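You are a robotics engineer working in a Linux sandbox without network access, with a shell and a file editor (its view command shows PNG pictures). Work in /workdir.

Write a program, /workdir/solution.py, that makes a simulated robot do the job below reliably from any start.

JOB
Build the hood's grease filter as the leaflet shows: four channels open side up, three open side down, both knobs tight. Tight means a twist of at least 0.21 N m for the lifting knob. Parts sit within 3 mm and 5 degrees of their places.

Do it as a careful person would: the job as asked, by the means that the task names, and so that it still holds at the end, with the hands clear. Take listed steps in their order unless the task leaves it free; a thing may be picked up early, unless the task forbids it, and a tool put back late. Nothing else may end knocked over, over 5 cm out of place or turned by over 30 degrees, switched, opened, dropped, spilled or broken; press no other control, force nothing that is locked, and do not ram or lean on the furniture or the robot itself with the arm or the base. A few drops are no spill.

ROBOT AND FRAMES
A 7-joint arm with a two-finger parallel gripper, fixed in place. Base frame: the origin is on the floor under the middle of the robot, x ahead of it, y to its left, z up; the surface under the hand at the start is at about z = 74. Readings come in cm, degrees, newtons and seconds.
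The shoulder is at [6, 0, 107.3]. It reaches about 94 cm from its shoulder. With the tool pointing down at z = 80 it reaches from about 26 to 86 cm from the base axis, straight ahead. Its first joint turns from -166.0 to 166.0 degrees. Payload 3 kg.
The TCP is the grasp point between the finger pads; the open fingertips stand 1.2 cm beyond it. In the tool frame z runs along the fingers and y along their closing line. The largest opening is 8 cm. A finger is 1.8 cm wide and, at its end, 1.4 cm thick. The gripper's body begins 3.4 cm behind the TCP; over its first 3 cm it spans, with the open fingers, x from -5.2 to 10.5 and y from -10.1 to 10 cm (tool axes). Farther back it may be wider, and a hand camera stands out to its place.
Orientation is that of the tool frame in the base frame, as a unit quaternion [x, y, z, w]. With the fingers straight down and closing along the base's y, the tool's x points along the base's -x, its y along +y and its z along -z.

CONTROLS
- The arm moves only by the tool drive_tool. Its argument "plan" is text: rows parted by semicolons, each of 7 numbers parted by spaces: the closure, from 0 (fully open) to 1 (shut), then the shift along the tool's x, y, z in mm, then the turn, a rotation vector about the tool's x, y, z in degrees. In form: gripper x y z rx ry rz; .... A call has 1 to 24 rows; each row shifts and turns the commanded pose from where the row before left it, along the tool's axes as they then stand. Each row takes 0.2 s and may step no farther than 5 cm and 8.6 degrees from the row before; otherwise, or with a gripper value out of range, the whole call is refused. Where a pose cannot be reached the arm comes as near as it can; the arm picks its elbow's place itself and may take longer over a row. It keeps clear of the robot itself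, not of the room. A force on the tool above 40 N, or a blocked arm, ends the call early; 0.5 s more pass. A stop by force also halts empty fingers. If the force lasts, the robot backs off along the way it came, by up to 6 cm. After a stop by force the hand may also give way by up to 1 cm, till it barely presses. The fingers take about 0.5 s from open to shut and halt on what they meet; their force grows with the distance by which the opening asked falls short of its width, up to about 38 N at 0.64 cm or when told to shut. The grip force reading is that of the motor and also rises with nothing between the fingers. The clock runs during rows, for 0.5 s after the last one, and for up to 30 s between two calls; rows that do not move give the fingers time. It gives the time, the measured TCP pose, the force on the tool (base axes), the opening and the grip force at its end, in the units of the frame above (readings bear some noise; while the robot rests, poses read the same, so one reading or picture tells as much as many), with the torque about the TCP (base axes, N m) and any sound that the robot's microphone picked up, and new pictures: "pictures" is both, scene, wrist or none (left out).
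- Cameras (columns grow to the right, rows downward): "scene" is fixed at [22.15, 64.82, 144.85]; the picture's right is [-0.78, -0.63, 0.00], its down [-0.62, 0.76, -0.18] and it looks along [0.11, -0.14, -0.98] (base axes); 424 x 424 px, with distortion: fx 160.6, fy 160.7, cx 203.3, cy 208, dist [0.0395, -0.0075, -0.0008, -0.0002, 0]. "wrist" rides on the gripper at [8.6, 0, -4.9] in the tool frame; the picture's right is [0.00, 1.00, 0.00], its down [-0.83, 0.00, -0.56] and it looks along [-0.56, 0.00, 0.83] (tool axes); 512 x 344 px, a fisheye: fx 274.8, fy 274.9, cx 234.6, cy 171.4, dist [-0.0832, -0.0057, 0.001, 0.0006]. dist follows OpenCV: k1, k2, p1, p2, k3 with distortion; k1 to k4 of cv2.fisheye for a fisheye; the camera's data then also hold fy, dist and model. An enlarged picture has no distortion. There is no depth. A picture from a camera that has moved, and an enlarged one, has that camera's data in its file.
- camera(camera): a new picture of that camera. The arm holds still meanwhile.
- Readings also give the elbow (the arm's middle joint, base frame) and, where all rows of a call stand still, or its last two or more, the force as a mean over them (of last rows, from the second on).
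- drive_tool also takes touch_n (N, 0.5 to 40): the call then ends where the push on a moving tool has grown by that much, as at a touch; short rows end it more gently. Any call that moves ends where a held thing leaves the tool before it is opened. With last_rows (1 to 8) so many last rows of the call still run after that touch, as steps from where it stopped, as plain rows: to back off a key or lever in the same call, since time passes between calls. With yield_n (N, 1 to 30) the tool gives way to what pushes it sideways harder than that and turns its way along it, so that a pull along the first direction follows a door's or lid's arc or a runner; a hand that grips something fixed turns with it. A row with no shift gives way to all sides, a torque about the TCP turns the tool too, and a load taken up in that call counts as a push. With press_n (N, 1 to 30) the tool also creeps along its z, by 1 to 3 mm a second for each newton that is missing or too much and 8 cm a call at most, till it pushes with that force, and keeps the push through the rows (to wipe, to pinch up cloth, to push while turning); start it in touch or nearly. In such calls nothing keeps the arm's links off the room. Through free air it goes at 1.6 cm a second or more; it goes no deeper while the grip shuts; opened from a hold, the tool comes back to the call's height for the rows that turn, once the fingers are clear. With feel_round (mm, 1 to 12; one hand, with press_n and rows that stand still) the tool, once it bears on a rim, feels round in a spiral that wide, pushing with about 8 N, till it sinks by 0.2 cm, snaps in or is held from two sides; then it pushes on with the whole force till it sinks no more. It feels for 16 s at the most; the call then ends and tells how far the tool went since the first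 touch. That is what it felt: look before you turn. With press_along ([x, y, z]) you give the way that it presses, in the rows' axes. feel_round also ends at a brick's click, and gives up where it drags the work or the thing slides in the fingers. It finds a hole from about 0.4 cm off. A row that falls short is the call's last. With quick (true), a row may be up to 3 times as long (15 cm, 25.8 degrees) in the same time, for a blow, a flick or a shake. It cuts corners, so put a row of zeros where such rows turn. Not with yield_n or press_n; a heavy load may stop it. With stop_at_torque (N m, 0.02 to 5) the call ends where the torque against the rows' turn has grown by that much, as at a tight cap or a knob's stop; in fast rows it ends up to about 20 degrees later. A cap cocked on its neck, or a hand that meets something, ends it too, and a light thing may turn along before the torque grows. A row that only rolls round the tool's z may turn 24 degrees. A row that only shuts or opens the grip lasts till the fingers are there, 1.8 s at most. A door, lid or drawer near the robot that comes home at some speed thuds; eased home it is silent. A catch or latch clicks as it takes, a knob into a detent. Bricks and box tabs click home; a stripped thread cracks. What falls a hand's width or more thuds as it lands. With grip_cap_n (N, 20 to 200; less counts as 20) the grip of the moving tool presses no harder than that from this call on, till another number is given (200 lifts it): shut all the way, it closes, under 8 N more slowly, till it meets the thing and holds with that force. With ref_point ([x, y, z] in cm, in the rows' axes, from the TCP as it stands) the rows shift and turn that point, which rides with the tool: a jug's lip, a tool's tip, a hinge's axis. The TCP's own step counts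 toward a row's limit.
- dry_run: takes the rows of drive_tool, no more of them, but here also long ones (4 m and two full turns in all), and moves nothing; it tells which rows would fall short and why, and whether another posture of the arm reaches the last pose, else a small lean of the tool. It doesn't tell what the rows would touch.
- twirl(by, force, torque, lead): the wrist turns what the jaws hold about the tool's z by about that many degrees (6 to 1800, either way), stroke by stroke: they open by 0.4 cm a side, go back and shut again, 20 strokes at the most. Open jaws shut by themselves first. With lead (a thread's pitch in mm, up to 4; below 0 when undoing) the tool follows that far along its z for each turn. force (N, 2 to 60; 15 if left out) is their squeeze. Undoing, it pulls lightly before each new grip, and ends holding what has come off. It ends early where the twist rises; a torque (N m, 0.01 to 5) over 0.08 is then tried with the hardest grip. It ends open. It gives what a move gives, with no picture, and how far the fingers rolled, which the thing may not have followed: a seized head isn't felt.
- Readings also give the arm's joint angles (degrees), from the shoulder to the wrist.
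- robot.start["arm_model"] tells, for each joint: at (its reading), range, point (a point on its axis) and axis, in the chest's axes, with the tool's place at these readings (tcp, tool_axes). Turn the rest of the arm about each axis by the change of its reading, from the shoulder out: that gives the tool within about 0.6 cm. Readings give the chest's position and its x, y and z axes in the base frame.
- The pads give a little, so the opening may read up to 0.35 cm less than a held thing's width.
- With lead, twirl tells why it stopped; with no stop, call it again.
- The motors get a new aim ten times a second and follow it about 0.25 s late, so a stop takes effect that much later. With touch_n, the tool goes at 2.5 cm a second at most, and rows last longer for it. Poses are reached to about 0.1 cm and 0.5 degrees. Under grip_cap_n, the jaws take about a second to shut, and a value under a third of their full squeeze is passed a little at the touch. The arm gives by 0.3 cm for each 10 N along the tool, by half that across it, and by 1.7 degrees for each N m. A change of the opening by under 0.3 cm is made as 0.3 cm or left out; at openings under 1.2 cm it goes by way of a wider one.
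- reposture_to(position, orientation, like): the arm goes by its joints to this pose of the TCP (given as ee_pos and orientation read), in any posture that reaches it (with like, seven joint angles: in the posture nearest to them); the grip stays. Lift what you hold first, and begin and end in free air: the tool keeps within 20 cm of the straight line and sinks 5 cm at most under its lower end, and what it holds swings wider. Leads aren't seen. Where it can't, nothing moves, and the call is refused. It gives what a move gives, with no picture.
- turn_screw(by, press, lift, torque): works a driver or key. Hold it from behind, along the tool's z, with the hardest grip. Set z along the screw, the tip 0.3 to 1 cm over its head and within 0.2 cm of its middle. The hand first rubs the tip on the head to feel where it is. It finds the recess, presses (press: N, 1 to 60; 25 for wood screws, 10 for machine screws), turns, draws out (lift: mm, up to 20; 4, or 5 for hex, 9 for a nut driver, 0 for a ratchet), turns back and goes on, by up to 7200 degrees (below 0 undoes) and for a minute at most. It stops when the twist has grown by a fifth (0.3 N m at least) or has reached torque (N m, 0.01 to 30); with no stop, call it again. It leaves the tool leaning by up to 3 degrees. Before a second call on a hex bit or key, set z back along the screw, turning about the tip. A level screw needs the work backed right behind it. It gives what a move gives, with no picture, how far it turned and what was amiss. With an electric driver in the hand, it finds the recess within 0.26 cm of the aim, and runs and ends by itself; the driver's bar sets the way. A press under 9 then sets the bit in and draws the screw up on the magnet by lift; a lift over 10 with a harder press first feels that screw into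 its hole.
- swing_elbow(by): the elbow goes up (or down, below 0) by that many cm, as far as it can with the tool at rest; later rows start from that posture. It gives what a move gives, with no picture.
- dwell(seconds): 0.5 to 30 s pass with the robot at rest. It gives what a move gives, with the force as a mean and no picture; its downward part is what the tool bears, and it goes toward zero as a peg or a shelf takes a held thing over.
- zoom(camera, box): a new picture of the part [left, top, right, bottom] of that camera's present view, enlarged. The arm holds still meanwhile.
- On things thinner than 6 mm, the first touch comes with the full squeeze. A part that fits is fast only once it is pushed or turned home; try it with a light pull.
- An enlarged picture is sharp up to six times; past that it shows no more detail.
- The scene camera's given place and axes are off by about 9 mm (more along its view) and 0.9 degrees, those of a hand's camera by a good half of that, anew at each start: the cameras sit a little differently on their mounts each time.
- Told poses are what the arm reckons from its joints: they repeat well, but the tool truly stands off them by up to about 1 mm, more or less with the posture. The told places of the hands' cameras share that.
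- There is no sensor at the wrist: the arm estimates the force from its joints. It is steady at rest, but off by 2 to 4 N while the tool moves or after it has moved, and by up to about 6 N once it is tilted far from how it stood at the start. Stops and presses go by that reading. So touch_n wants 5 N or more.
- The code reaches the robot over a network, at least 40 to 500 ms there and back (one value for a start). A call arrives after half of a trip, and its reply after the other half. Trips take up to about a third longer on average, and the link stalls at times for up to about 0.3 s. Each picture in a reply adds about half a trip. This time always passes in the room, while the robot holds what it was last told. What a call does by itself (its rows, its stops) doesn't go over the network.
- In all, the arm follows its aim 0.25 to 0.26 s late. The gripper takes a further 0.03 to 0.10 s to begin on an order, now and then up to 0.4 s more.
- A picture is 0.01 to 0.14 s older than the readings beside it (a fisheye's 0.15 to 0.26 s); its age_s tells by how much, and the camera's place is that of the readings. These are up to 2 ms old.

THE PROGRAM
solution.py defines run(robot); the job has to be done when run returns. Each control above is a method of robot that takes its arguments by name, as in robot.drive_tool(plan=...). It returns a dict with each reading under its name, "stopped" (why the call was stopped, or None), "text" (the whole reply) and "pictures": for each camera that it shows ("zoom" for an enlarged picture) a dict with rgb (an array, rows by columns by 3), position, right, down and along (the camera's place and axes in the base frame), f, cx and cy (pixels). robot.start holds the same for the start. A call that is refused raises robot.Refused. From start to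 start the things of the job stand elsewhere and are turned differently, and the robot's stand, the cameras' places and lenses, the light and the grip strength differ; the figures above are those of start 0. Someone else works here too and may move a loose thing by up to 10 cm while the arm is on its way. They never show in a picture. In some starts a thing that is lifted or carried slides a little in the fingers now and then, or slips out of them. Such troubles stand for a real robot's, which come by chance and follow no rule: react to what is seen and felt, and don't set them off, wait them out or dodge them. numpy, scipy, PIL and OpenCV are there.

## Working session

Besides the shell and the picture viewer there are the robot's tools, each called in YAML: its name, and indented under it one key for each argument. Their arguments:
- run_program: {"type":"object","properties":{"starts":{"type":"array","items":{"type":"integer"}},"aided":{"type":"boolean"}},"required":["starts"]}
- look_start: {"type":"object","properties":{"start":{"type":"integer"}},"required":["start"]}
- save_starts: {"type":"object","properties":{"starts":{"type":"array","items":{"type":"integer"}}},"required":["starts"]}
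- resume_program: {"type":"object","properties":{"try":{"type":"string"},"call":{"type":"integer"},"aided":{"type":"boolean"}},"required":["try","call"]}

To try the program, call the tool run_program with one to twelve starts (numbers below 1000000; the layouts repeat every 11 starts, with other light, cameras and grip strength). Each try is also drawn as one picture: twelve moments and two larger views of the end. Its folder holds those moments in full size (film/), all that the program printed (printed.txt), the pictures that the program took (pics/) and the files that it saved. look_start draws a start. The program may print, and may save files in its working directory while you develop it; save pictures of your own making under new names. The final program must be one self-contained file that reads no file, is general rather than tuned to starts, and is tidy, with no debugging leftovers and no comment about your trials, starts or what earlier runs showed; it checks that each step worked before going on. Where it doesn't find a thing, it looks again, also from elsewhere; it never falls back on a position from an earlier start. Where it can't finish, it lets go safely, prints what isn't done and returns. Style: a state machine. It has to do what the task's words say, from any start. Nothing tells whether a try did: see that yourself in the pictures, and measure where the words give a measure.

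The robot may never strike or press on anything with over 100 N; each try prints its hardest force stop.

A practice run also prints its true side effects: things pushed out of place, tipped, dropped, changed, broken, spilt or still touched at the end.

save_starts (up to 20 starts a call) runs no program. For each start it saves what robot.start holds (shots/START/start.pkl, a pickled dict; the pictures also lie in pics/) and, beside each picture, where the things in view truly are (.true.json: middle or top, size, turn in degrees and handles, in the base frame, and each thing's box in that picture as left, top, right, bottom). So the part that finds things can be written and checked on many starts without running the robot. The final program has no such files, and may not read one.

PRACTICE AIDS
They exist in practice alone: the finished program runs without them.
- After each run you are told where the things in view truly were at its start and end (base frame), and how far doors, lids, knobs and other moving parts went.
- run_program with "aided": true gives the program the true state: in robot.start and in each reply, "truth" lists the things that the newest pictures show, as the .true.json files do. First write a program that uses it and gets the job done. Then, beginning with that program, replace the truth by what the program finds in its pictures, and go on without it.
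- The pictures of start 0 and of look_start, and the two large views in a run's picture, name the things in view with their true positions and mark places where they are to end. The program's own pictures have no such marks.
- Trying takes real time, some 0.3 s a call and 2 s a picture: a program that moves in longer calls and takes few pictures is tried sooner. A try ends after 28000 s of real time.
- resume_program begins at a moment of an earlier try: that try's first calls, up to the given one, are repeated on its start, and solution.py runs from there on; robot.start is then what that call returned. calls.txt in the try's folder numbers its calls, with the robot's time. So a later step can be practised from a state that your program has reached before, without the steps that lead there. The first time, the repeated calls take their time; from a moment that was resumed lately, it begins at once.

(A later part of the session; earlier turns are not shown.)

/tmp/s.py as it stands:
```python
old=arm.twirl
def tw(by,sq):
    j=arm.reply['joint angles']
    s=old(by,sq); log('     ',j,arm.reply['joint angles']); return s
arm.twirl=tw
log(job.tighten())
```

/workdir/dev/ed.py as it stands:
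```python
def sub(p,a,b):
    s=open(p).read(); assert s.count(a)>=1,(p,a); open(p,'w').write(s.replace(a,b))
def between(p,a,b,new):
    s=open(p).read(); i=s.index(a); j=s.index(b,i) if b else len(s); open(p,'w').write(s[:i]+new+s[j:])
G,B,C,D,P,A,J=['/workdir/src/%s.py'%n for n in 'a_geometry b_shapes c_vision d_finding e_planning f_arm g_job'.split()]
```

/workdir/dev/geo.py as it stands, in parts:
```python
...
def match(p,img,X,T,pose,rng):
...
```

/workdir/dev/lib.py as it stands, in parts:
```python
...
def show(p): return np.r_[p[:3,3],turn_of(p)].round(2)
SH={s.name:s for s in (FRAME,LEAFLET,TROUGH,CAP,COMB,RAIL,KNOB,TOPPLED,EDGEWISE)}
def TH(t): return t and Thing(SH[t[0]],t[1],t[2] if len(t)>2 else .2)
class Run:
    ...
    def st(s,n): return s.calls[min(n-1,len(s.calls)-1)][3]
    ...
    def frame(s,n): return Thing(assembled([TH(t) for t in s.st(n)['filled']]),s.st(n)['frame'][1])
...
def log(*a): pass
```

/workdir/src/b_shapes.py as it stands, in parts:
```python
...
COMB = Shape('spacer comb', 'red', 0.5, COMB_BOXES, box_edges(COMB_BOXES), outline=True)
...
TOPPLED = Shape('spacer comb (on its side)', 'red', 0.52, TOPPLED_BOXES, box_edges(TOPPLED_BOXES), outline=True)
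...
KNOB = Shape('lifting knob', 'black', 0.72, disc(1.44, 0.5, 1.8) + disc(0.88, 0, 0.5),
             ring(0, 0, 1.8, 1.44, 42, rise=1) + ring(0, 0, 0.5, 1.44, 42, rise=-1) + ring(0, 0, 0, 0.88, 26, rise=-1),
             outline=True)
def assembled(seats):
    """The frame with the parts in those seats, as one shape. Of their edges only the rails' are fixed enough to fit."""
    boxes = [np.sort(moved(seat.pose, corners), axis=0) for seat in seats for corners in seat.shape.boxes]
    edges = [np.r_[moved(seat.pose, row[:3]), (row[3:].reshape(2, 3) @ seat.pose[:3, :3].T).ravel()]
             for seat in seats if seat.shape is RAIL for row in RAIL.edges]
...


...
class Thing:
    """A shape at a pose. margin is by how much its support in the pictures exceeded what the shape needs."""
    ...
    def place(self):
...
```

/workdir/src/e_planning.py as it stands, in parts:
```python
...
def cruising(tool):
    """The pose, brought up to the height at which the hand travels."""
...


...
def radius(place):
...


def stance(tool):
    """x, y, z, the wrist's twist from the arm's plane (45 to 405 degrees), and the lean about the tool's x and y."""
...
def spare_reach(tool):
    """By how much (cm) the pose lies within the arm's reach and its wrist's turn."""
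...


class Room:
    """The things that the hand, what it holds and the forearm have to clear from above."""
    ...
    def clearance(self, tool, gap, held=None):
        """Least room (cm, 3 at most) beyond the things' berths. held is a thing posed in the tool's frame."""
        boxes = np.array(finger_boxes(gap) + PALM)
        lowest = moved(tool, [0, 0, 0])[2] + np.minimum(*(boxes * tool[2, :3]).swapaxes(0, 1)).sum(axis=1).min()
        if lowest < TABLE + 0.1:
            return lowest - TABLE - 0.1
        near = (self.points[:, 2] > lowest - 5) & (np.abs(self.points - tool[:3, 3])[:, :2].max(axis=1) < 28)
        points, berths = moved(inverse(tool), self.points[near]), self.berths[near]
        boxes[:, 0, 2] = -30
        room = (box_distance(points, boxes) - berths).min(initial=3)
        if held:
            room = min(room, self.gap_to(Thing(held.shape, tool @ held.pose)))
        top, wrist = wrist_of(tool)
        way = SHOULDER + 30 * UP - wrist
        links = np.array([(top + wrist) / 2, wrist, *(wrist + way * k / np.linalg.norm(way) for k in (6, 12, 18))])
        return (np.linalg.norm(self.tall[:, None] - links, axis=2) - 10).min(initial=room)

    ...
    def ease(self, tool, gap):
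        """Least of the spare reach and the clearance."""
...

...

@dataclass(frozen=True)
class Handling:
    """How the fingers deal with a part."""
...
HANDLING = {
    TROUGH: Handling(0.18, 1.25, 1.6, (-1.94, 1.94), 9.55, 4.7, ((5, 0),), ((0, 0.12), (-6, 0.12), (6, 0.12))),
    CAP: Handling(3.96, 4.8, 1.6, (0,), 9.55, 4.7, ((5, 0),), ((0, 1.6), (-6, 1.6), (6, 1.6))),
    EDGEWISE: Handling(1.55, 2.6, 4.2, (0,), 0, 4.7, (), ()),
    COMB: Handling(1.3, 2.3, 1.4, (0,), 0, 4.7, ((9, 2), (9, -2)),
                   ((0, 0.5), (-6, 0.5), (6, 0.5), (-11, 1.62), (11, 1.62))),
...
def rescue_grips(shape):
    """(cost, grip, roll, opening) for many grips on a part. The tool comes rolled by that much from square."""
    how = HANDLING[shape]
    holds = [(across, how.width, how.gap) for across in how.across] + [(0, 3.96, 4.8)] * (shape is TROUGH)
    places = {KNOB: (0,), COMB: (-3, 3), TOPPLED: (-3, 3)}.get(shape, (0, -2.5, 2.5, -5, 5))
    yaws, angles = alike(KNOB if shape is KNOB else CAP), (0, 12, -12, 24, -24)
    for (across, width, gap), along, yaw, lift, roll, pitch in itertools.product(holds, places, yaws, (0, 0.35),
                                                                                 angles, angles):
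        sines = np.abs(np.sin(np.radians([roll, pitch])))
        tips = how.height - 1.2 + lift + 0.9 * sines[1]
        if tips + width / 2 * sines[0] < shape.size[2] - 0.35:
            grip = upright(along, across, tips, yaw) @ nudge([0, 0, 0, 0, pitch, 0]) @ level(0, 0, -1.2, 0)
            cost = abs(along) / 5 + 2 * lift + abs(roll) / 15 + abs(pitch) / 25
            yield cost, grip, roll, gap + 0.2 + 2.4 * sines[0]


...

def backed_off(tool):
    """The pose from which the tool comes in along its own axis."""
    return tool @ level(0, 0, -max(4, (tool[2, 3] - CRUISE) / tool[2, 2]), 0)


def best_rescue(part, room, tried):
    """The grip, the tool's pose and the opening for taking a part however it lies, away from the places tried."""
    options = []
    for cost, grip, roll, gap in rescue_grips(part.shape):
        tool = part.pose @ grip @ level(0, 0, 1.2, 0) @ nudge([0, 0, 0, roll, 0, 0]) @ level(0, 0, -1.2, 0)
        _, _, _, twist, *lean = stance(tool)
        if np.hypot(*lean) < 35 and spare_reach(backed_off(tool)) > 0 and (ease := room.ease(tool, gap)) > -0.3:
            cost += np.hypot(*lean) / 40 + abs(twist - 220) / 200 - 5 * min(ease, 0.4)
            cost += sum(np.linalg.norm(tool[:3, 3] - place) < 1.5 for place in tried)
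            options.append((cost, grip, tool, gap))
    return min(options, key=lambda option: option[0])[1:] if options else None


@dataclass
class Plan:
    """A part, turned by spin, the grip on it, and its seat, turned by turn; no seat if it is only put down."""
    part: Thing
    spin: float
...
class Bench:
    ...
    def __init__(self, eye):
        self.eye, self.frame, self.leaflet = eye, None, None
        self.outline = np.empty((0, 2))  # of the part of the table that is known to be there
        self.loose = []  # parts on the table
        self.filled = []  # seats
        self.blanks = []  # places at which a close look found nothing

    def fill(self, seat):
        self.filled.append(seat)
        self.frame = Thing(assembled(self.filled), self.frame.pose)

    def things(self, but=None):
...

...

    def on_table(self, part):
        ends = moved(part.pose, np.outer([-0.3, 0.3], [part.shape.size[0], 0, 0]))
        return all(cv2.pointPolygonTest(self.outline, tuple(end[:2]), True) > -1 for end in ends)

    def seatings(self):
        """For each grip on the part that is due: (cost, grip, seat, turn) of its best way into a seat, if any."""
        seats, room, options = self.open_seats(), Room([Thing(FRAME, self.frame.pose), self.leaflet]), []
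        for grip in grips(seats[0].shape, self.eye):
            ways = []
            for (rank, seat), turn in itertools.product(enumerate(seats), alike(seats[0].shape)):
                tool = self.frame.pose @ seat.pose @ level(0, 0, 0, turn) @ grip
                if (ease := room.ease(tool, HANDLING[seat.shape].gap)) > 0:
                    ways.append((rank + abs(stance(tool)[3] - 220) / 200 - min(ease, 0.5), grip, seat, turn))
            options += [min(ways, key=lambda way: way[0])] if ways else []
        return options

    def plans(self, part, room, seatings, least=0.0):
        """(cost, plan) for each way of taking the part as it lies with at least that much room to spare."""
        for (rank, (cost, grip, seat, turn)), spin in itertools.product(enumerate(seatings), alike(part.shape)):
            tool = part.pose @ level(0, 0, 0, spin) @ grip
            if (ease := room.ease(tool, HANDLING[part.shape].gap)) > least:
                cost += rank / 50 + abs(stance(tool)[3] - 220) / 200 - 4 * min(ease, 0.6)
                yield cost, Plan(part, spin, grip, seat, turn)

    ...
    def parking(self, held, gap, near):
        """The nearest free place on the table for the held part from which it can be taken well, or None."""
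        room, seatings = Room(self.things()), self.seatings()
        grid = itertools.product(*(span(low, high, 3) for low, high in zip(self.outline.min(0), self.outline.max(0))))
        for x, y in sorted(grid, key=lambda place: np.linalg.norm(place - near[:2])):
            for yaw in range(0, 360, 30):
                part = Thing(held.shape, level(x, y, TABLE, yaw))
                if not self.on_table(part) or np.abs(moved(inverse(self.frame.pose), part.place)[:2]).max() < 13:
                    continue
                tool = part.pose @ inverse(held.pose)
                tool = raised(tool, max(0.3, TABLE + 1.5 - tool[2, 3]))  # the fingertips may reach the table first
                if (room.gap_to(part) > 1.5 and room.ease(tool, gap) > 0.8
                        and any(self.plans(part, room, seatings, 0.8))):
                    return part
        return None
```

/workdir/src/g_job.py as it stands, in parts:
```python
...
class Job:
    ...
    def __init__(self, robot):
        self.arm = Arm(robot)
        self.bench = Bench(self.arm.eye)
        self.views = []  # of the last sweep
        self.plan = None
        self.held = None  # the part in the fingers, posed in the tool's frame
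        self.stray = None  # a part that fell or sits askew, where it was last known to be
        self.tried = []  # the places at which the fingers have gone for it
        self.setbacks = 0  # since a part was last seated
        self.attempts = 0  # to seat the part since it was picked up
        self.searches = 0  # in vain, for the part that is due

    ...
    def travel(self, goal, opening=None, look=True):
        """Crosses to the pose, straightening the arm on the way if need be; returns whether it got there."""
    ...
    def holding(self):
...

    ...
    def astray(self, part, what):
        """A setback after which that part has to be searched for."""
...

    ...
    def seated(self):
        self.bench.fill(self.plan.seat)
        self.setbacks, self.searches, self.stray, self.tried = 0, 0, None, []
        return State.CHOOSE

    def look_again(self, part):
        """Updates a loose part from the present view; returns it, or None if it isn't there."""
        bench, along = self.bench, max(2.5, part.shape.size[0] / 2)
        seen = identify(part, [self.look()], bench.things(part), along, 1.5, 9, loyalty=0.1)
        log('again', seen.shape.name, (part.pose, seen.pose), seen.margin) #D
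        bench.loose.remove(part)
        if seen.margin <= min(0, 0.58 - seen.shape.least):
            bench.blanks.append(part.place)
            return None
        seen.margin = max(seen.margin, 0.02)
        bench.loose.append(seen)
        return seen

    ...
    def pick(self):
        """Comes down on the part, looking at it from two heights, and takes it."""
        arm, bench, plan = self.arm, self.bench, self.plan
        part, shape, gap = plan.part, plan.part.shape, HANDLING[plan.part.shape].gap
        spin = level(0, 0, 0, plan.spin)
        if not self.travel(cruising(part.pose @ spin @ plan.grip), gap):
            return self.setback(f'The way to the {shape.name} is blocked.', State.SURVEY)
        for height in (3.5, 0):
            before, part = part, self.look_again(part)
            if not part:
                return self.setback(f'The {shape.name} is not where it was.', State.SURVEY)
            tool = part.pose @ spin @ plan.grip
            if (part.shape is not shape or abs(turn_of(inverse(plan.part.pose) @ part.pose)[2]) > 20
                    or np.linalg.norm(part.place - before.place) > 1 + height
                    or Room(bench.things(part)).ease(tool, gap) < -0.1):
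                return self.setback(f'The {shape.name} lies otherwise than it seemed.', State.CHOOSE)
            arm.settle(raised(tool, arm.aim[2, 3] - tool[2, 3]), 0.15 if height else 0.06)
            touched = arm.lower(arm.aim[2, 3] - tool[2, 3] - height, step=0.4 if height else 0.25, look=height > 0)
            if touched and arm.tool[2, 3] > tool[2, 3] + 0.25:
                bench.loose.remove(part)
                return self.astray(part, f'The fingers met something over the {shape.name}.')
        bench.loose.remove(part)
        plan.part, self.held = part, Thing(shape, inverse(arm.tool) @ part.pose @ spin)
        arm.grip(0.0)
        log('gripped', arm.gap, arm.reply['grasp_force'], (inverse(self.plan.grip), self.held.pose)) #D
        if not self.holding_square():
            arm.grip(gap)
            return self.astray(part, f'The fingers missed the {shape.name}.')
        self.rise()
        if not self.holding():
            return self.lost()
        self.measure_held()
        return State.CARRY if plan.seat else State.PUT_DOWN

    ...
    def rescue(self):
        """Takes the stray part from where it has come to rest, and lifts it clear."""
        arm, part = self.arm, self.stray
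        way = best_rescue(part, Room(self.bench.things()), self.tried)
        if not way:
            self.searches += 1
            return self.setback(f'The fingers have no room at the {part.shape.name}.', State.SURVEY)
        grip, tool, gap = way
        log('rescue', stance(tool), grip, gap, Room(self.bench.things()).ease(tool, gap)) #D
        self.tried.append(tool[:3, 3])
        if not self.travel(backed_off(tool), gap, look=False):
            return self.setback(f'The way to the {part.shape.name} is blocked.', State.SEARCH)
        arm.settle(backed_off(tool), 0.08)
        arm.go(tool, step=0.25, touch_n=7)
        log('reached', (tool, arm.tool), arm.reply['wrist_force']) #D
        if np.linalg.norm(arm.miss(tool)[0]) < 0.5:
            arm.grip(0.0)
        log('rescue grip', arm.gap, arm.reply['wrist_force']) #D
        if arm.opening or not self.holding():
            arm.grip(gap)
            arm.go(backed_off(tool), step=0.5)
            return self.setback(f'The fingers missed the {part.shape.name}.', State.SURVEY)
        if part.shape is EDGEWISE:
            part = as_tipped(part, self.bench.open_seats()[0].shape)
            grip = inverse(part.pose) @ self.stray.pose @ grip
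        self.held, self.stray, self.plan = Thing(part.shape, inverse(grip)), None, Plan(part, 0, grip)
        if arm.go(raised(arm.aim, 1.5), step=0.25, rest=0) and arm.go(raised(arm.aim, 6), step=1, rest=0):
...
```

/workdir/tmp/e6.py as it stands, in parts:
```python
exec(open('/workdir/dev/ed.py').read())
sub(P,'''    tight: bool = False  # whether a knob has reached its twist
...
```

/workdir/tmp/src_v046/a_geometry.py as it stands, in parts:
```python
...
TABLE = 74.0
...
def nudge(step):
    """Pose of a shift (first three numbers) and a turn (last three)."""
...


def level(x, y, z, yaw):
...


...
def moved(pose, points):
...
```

View /workdir/tmp/a.png

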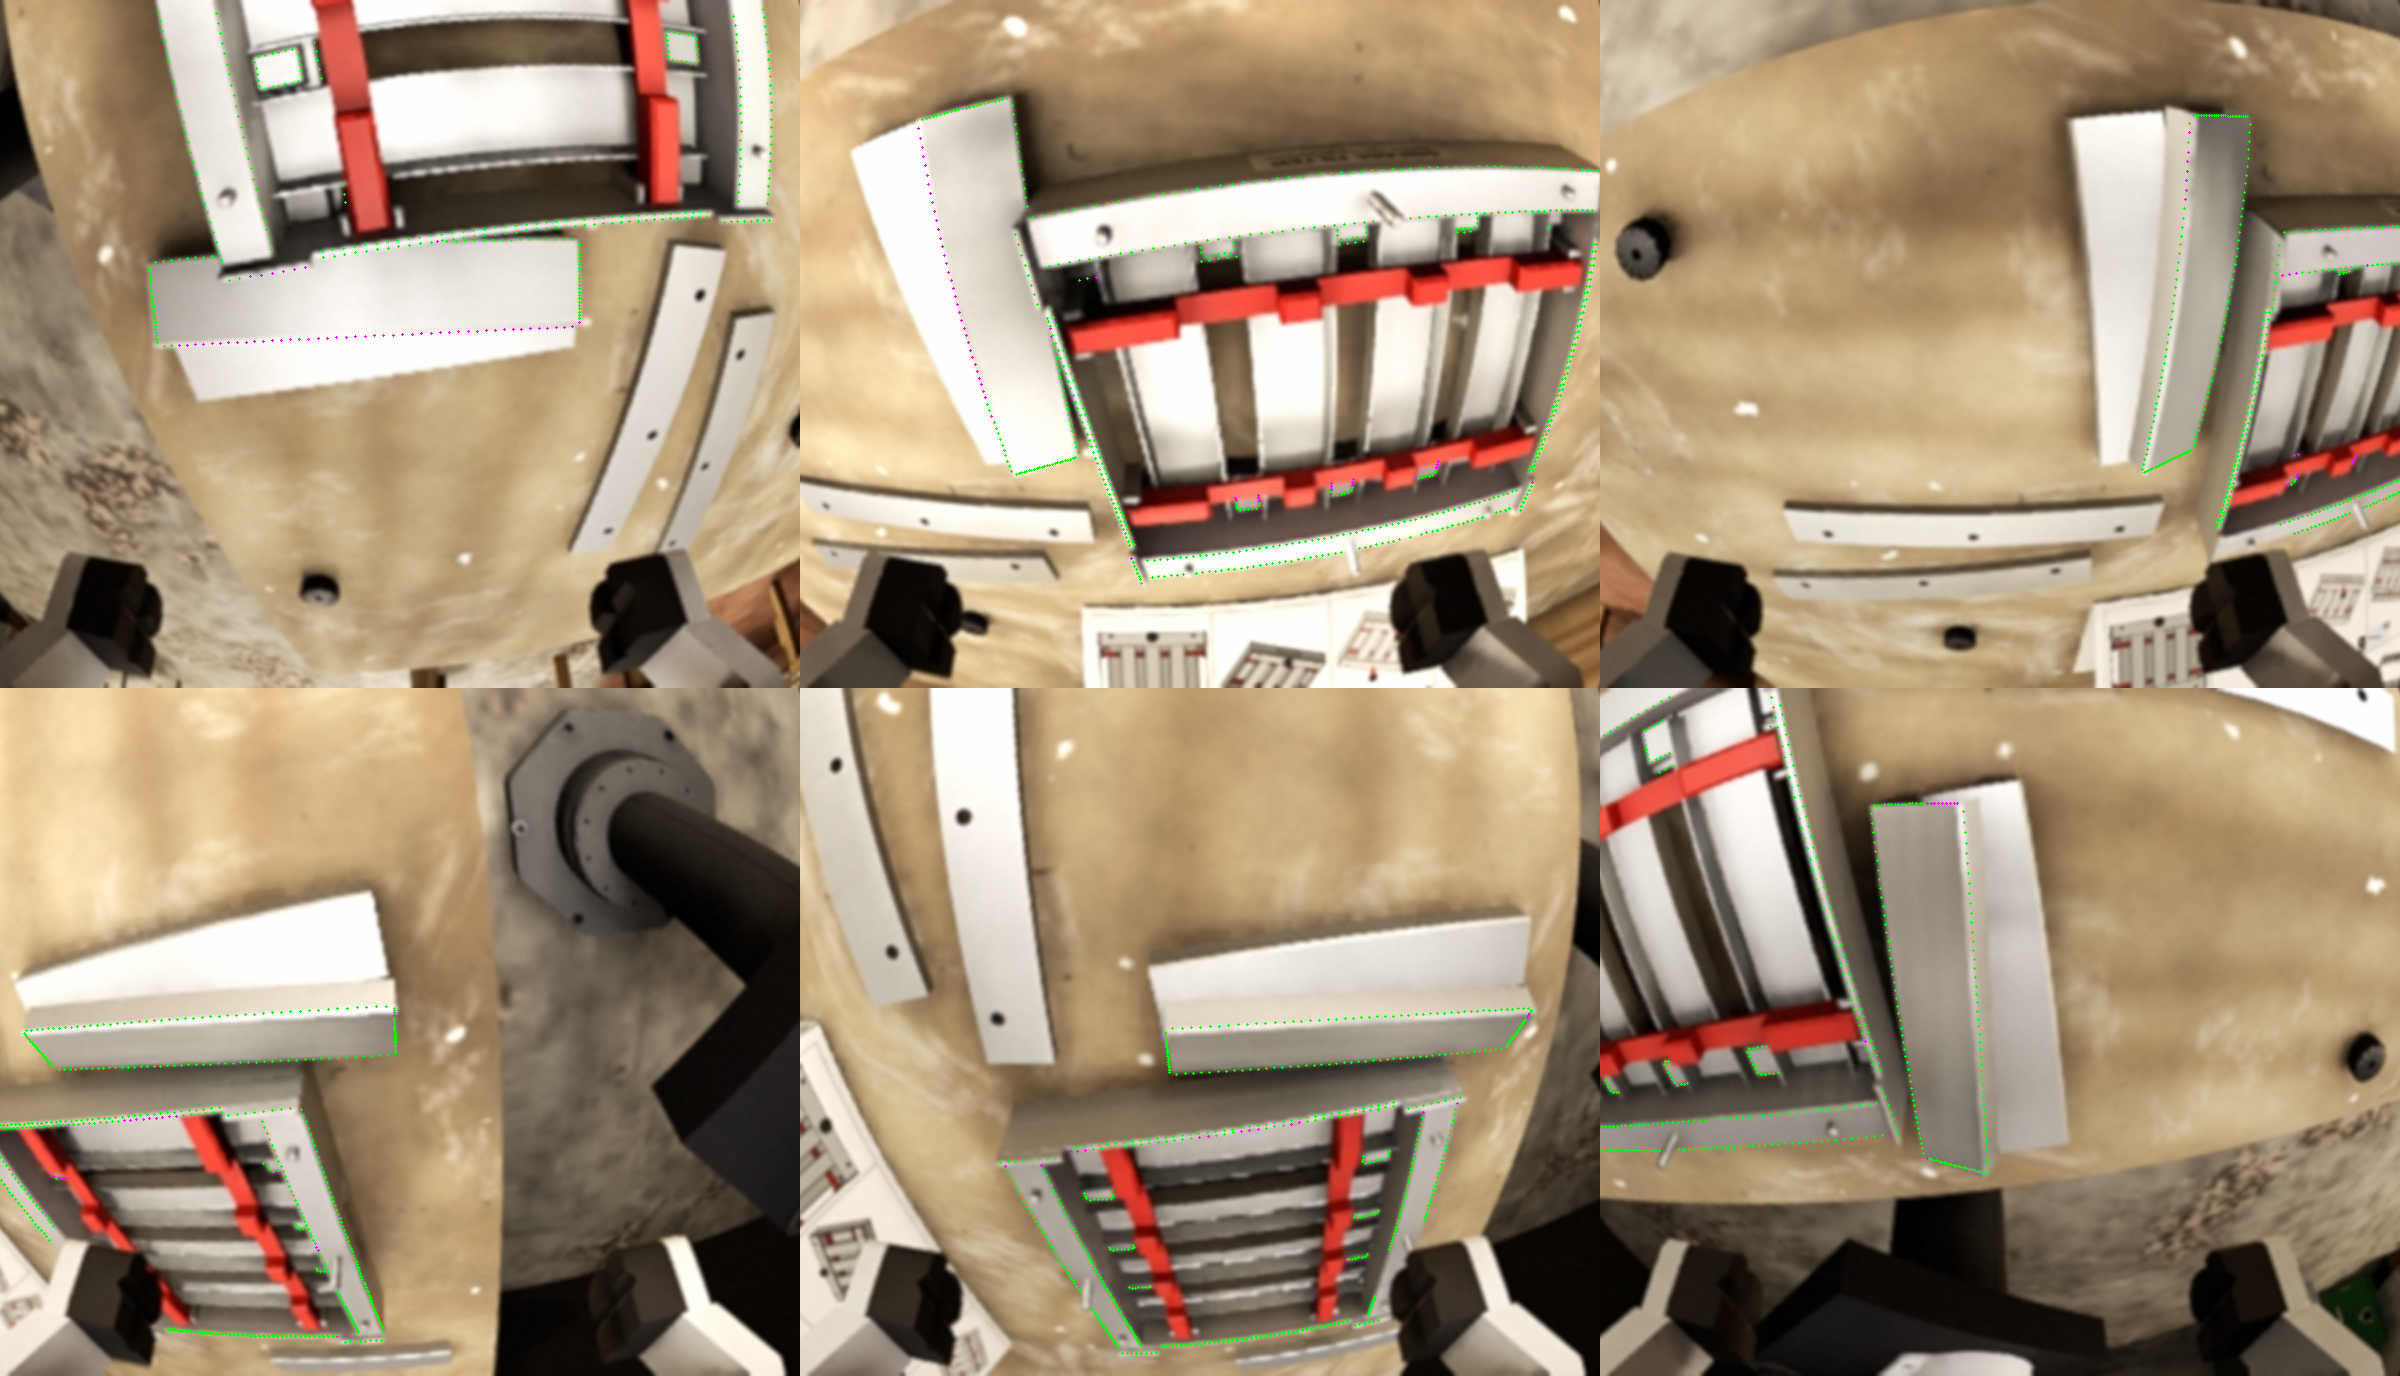

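```bash
cd /workdir; python3 - <<'E'
exec(open('/workdir/dev/ed.py').read())
sub(P,"""        if lowest < TABLE + 0.1:
            return lowest - TABLE - 0.1
""","""        most = 3 if lowest > TABLE + 0.1 else lowest - TABLE - 0.1
""")
sub(P,"berths).min(initial=3)","berths).min(initial=most)")
sub(P,'''"""(cost, grip, roll, opening) for many''','''"""(cost, grip, roll, width, opening) for many''')
sub(P,"""    places = {KNOB: (0,), COMB: (-3, 3), TOPPLED: (-3, 3)}.get(shape, (0, -2.5, 2.5, -5, 5))
""","""    teeth = (-3, 3, -10, 10)
    places = {KNOB: (0,), COMB: teeth, TOPPLED: teeth}.get(shape, (0, -2.5, 2.5, -5, 5, -8.3, 8.3))
""")
sub(P,"yield cost, grip, roll, gap + 0.2","yield cost, grip, roll, width, gap + 0.2")
between(P,"def best_rescue","@dataclass\nclass Plan",'''def best_rescue(part, room, tried):
    """The grip, the tool's pose, the width held and the opening for taking a part however it lies, or None.

    Nothing else may come between the fingers, and the places that were tried in vain come last.
    """
    options = []
    for cost, grip, roll, width, gap in rescue_grips(part.shape):
        tool = part.pose @ grip @ level(0, 0, 1.2, 0) @ nudge([0, 0, 0, roll, 0, 0]) @ level(0, 0, -1.2, 0)
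        _, _, _, twist, *lean = stance(tool)
        if (np.hypot(*lean) < 35 and spare_reach(backed_off(tool)) > 0 and (ease := room.ease(tool, gap)) > -0.3
                and room.clearance(tool, width) > -0.3):
            cost += np.hypot(*lean) / 40 + abs(twist - 220) / 200 - 5 * min(ease, 0.4) + failures(tool, tried)
            options.append((cost, grip, tool, width, gap))
    return min(options, key=lambda option: option[0])[1:] if options else None


''')
sub(P,"def backed_off(tool):",'''def failures(tool, tried):
    return sum(np.linalg.norm(tool[:3, 3] - place) < 1.5 for place in tried)


def backed_off(tool):''')
sub(P,"""found nothing

    def fill""","""found nothing
        self.tried = []  # places at which the fingers have gone for a part in vain, since one was last seated

    def fill""")
sub(P,"""        self.frame = Thing(assembled(self.filled), self.frame.pose)""","""        self.frame, self.tried = Thing(assembled(self.filled), self.frame.pose), []""")
sub(P,"""            if (ease := room.ease(tool, HANDLING[part.shape].gap)) > least:
                cost += rank / 50 + abs(stance(tool)[3] - 220) / 200 - 4 * min(ease, 0.6)
""","""            if (failed := failures(tool, self.tried)) < 2 and (ease := room.ease(tool, HANDLING[part.shape].gap)) > least:
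                cost += rank / 50 + abs(stance(tool)[3] - 220) / 200 - 4 * min(ease, 0.6) + 2 * failed
""")
between(P,"    def on_table(self","    def seatings",'''    def inset(self, place):
        """How far the place lies within the table's known outline."""
        return cv2.pointPolygonTest(self.outline, tuple(place[:2]), True)

    def on_table(self, part):
        return min(map(self.inset, moved(part.pose, np.outer([-0.3, 0.3], [part.shape.size[0], 0, 0])))) > -1

''')
sub(P,'''        """The nearest free place on the table for the held part from which it can be taken well, or None."""''',
'''        """A free place for the held part from which it can be taken well, or None.

        It is near the given place, and if possible well away from the table's edge and from the robot.
        """''')
sub(P,"""        for x, y in sorted(grid, key=lambda place: np.linalg.norm(place - near[:2])):""",
"""        for x, y in sorted(grid, key=lambda place: np.linalg.norm(place - near[:2])
                           + 20 * (self.inset(place) < 4) + 20 * (radius(place) < 38)):""")
sub(J,"""        self.tried = []  # the places at which the fingers have gone for it
""","")
sub(J,"self.setbacks, self.searches, self.stray, self.tried = 0, 0, None, []","self.setbacks, self.searches, self.stray = 0, 0, None")
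sub(J,"Room(self.bench.things()), self.tried)","Room(self.bench.things()), self.bench.tried)")
sub(J,"grip, tool, gap = way","grip, tool, width, gap = way")
sub(J,"        self.tried.append(tool[:3, 3])","        self.bench.tried.append(tool[:3, 3])")
sub(J,"        if arm.opening or not self.holding():","        if not self.holding() or arm.gap > width + 0.25:")
sub(J,"""        if not self.travel(cruising(part.pose @ spin @ plan.grip), gap):
""","""        tool = part.pose @ spin @ plan.grip
        if not self.travel(cruising(tool), gap):
            bench.tried.append(tool[:3, 3])
""")
sub(J,"""                bench.loose.remove(part)
                return self.astray(part, f'The fingers met""","""                bench.loose.remove(part)
                bench.tried.append(tool[:3, 3])
                return self.astray(part, f'The fingers met""")
sub(J,"""            arm.grip(gap)
            return self.astray(part, f'The fingers missed""","""            arm.grip(gap)
            bench.tried.append(tool[:3, 3])
            return self.astray(part, f'The fingers missed""")
E
cat > tmp/e3.py <<'E'
exec(open('/workdir/dev/lib.py').read())
import re
for f in sorted(glob.glob('/workdir/runs/051*/log.txt')+glob.glob('/workdir/runs/033*/log.txt')+glob.glob('/workdir/runs/044_start68/log.txt')):
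    name=f.split('/')[-2]; R=None; seen=0
    for l in open(f):
        if re.match(r'\d+ rescue \[',l) and seen<4:
            R=R or Run(name); n=int(l.split()[0])+1; st=R.st(n); seen+=1
            T=[R.frame(n),TH(st['leaflet'])]+[TH(t) for t in st['loose'] if t[0] in SH]; p=TH(st['stray']); t=time.time()
            w=best_rescue(p,Room(T),[])
            old=np.array(re.findall(r'\[(.*?)\]',l)[0].split(),float)
            print(name,n,p.shape.name[-10:],'same' if w and np.abs(stance(w[1])-old).max()<.1 else (w and (stance(w[1]).round(1),show(w[0]),w[2:],round(Room(T).ease(w[1],w[3]),2),l.strip())),'%.1fs'%(time.time()-t))
E
python3 tmp/e3.py | cut -c1-330
```

```text
033_start0 77 n side up) same 7.8s
033_start1 86 n side up) same 12.2s
033_start2 128 pacer comb same 2.1s
033_start3 120 n side up) same 8.1s
033_start3 348 end rail same 0.9s
033_start4 79 n side up) same 8.7s
033_start6 260 side down) (array([ 53.1,  -4.1,  80.4, 270.5,  -1.4,  13. ]), array([  8.3,   0. ,   1.6, 180. ,   0. ,   0. ]), (3.96, np.float64(5.0)), np.float64(0.6), '259 rescue [53.57 1.45 79.63 263.67 -1.34 0.98] [2.75 0.00 2.11 179.01 -0.00 -18.82] 5.00 0.27') 2.2s
033_start6 314 end rail same 1.5s
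033_start7 130 n side up) same 1.1s
033_start7 262 side down) same 1.3s
033_start8 122 n side up) same 6.6s
033_start9 236 side down) same 1.3s
044_start68 341 end rail same 1.1s
051_start11 58 n side up) same 4.5s
051_start11 241 side down) same 1.3s
051_start11 318 end rail same 0.6s
051_start11 390 end rail same 1.3s
051_start12 41 n side up) same 9.2s
051_start12 101 n side up) same 5.7s
051_start12 256 side down) (array([ 40.2,  25.2,  76.7, 182.2,   9.6,  -0.2]), array([  8.3 ,   0.  ,   1.95, 180.  ,   0.  ,   0.  ]), (3.96, np.float64(5.498988057962622)), np.float64(0.19), '255 rescue [46.50 30.60 76.62 181.54 21.58 -0.21] [0.00 0.00 1.95 180.00 0.00 0.00] 5.00 -0.05') 1.3s
051_start12 278 side down) (array([ 40.2,  25.2,  76.7, 182.2,   9.7,  -0.3]), array([  8.3 ,   0.  ,   1.95, 180.  ,   0.  ,   0.  ]), (3.96, np.float64(5.498988057962622)), np.float64(0.19), '277 rescue [48.45 32.14 76.67 181.42 21.71 -0.33] [-2.50 0.00 1.95 180.00 0.00 0.00] 5.00 -0.01') 1.3s
051_start13 93 n side up) same 4.1s
051_start13 207 pacer comb same 0.9s
051_start13 343 side down) same 1.8s
051_start14 126 pacer comb same 2.6s
051_start14 395 end rail same 0.8s
051_start15 89 n side up) same 5.9s
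051_start15 164 n side up) same 8.2s
051_start15 237 pacer comb same 1.1s
051_start15 314 side down) same 1.5s
051_start16 40  its side) (array([ 28.4,  18.6,  78.3, 185.3,  -0.5,  -0. ]), array([  8.3,   0. ,   4.2, 180. ,   0. ,   0. ]), (1.55, np.float64(2.8000000000000003)), np.float64(1.12), '39 rescue [33.98 24.76 78.16 183.36 23.51 -0.05] [0.00 0.00 4.20 180.00 0.00 0.00] 3.78 0.16') 1.2s
051_start16 65  its side) (array([ 28.4,  18.6,  78.2, 185.3,  -0.7,  -0. ]), array([  8.3,   0. ,   4.2, 180. ,   0. ,   0. ]), (1.55, np.float64(2.8000000000000003)), np.float64(1.12), '64 rescue [35.75 26.52 78.16 183.13 23.26 -0.03] [-2.50 0.00 4.20 180.00 0.00 0.00] 3.78 0.19') 1.2s
051_start17 64 n side up) same 7.2s
051_start17 216 pacer comb same 2.3s
051_start18 107 n side up) same 7.7s
051_start18 128 n side up) (array([  4. ,  55.2,  77.2, 309. ,   0.4,   0.2]), array([  0. ,   0. ,   1.6, 180. ,   0. ,   0. ]), (3.96, np.float64(5.0)), np.float64(0.52), '127 rescue [2.14 53.55 77.19 306.97 0.37 0.20] [-2.50 0.00 1.60 180.00 0.00 0.00] 5.00 0.51') 8.5s
051_start18 150  its side) same 2.3s
051_start18 322 side down) same 2.5s
051_start19 37 n side up) same 5.2s
051_start20 128 pacer comb same 2.5s
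051_start20 187 pacer comb same 1.2s
051_start20 355 end rail same 1.2s
051_start21 60 n side up) (array([ 46.5,  24.8,  77. , 189.7,  -7.7,  -6.3]), array([ -8.3,   0. ,   1.6, 180. ,   0. ,   0. ]), (3.96, np.float64(5.498988057962622)), np.float64(0.38), '59 rescue [44.00 22.62 76.96 190.37 -7.69 -6.32] [-5.00 0.00 1.95 180.00 0.00 0.00] 5.50 0.36') 4.7s
051_start21 129 n side up) same 7.5s
051_start21 367 side down) same 1.6s
051_start21 446 end rail same 1.1s
```

```bash
cd /workdir; ls; ls src tmp dev | head -150; wc -l src/*; cat build.sh
```

```text
build.sh
dev
pics
runs
shots
solution.py
src
start0
tmp
dev:
base.py
cam.py
drops.py
drops2.py
drops3.py
ed.py
ex1.py
ex2.py
ex3.py
ex4.py
ex5.py
ex5b.py
ex6.py
geo.py
lib.py
mk.py
pics.py
rec.py
replay.py
t1.py
t10.py
t11.py
t12.py
t2.py
t3.py
t4.py
t5.py
t6.py
t7.py
t8.py
t9.py

src:
a_geometry.py
b_shapes.py
c_vision.py
d_finding.py
e_planning.py
f_arm.py
g_job.py

tmp:
a.png
b.png
ba.py
bad1_20.pkl
bad1_6.pkl
bad2_14.pkl
bad2_32.pkl
bad2_35.pkl
c.png
c0.py
cal9.pkl
cal9c.pkl
cases.pkl
d0.py
d1.py
e.py
e1.py
e2.py
e3.py
e4.py
e5.py
e6.py
finger.py
fit2.py
fit3.py
fitframe.py
frame9.pkl
frame9b.pkl
h1.py
h2.py
h3.py
h4.py
h5.py
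h6.py
h7.py
held.pkl
k.py
k2.py
k3.py
looks.pkl
m.py
m_023_start0.py
m_023_start1.py
m_023_start10.py
m_023_start2.py
m_023_start4.py
m_023_start5.py
m_023_start6.py
m_023_start7.py
m_023_start8.py
m_023_start9.py
mont.py
o.txt
oc0.png
oc1.png
oc2.png
oc3.png
or0.png
or1.png
or2.png
or3.png
ov003.png
ov007.png
ov011.png
ov016.png
ov021.png
ov024.png
ov029.png
ov033.png
ov041.png
ov044.png
ov049.png
p1.py
prof.pkl
q.py
q2.py
reg.py
replay.log
s0.png
s1.png
s1.py
s2.png
s2.py
s3.png
s3.py
s4.py
scenes.png
sn.py
solution_v042.py
solution_v046.py
src_before_rescue
src_v033
src_v041
src_v042
src_v044
src_v046
src_v1
stops.pkl
t12.out
v1.py
v2.py
v3.py
worlds.pkl
wrists.png
x.py
   89 src/a_geometry.py
  139 src/b_shapes.py
  198 src/c_vision.py
  303 src/d_finding.py
  412 src/e_planning.py
  129 src/f_arm.py
  494 src/g_job.py
 1764 total
#!/bin/bash
# ./build.sh dev|final
cd /workdir
if [ "$1" = final ]; then cat src/[a-x]_*.py | grep -v "#D$" | sed "s/ #F$//" > solution.py; else cat src/[a-x]_*.py dev/rec.py | grep -v "#F$" > solution.py; fi
python3 -m pyflakes solution.py 2>/dev/null; python3 -c "import solution" && wc -l solution.py
```

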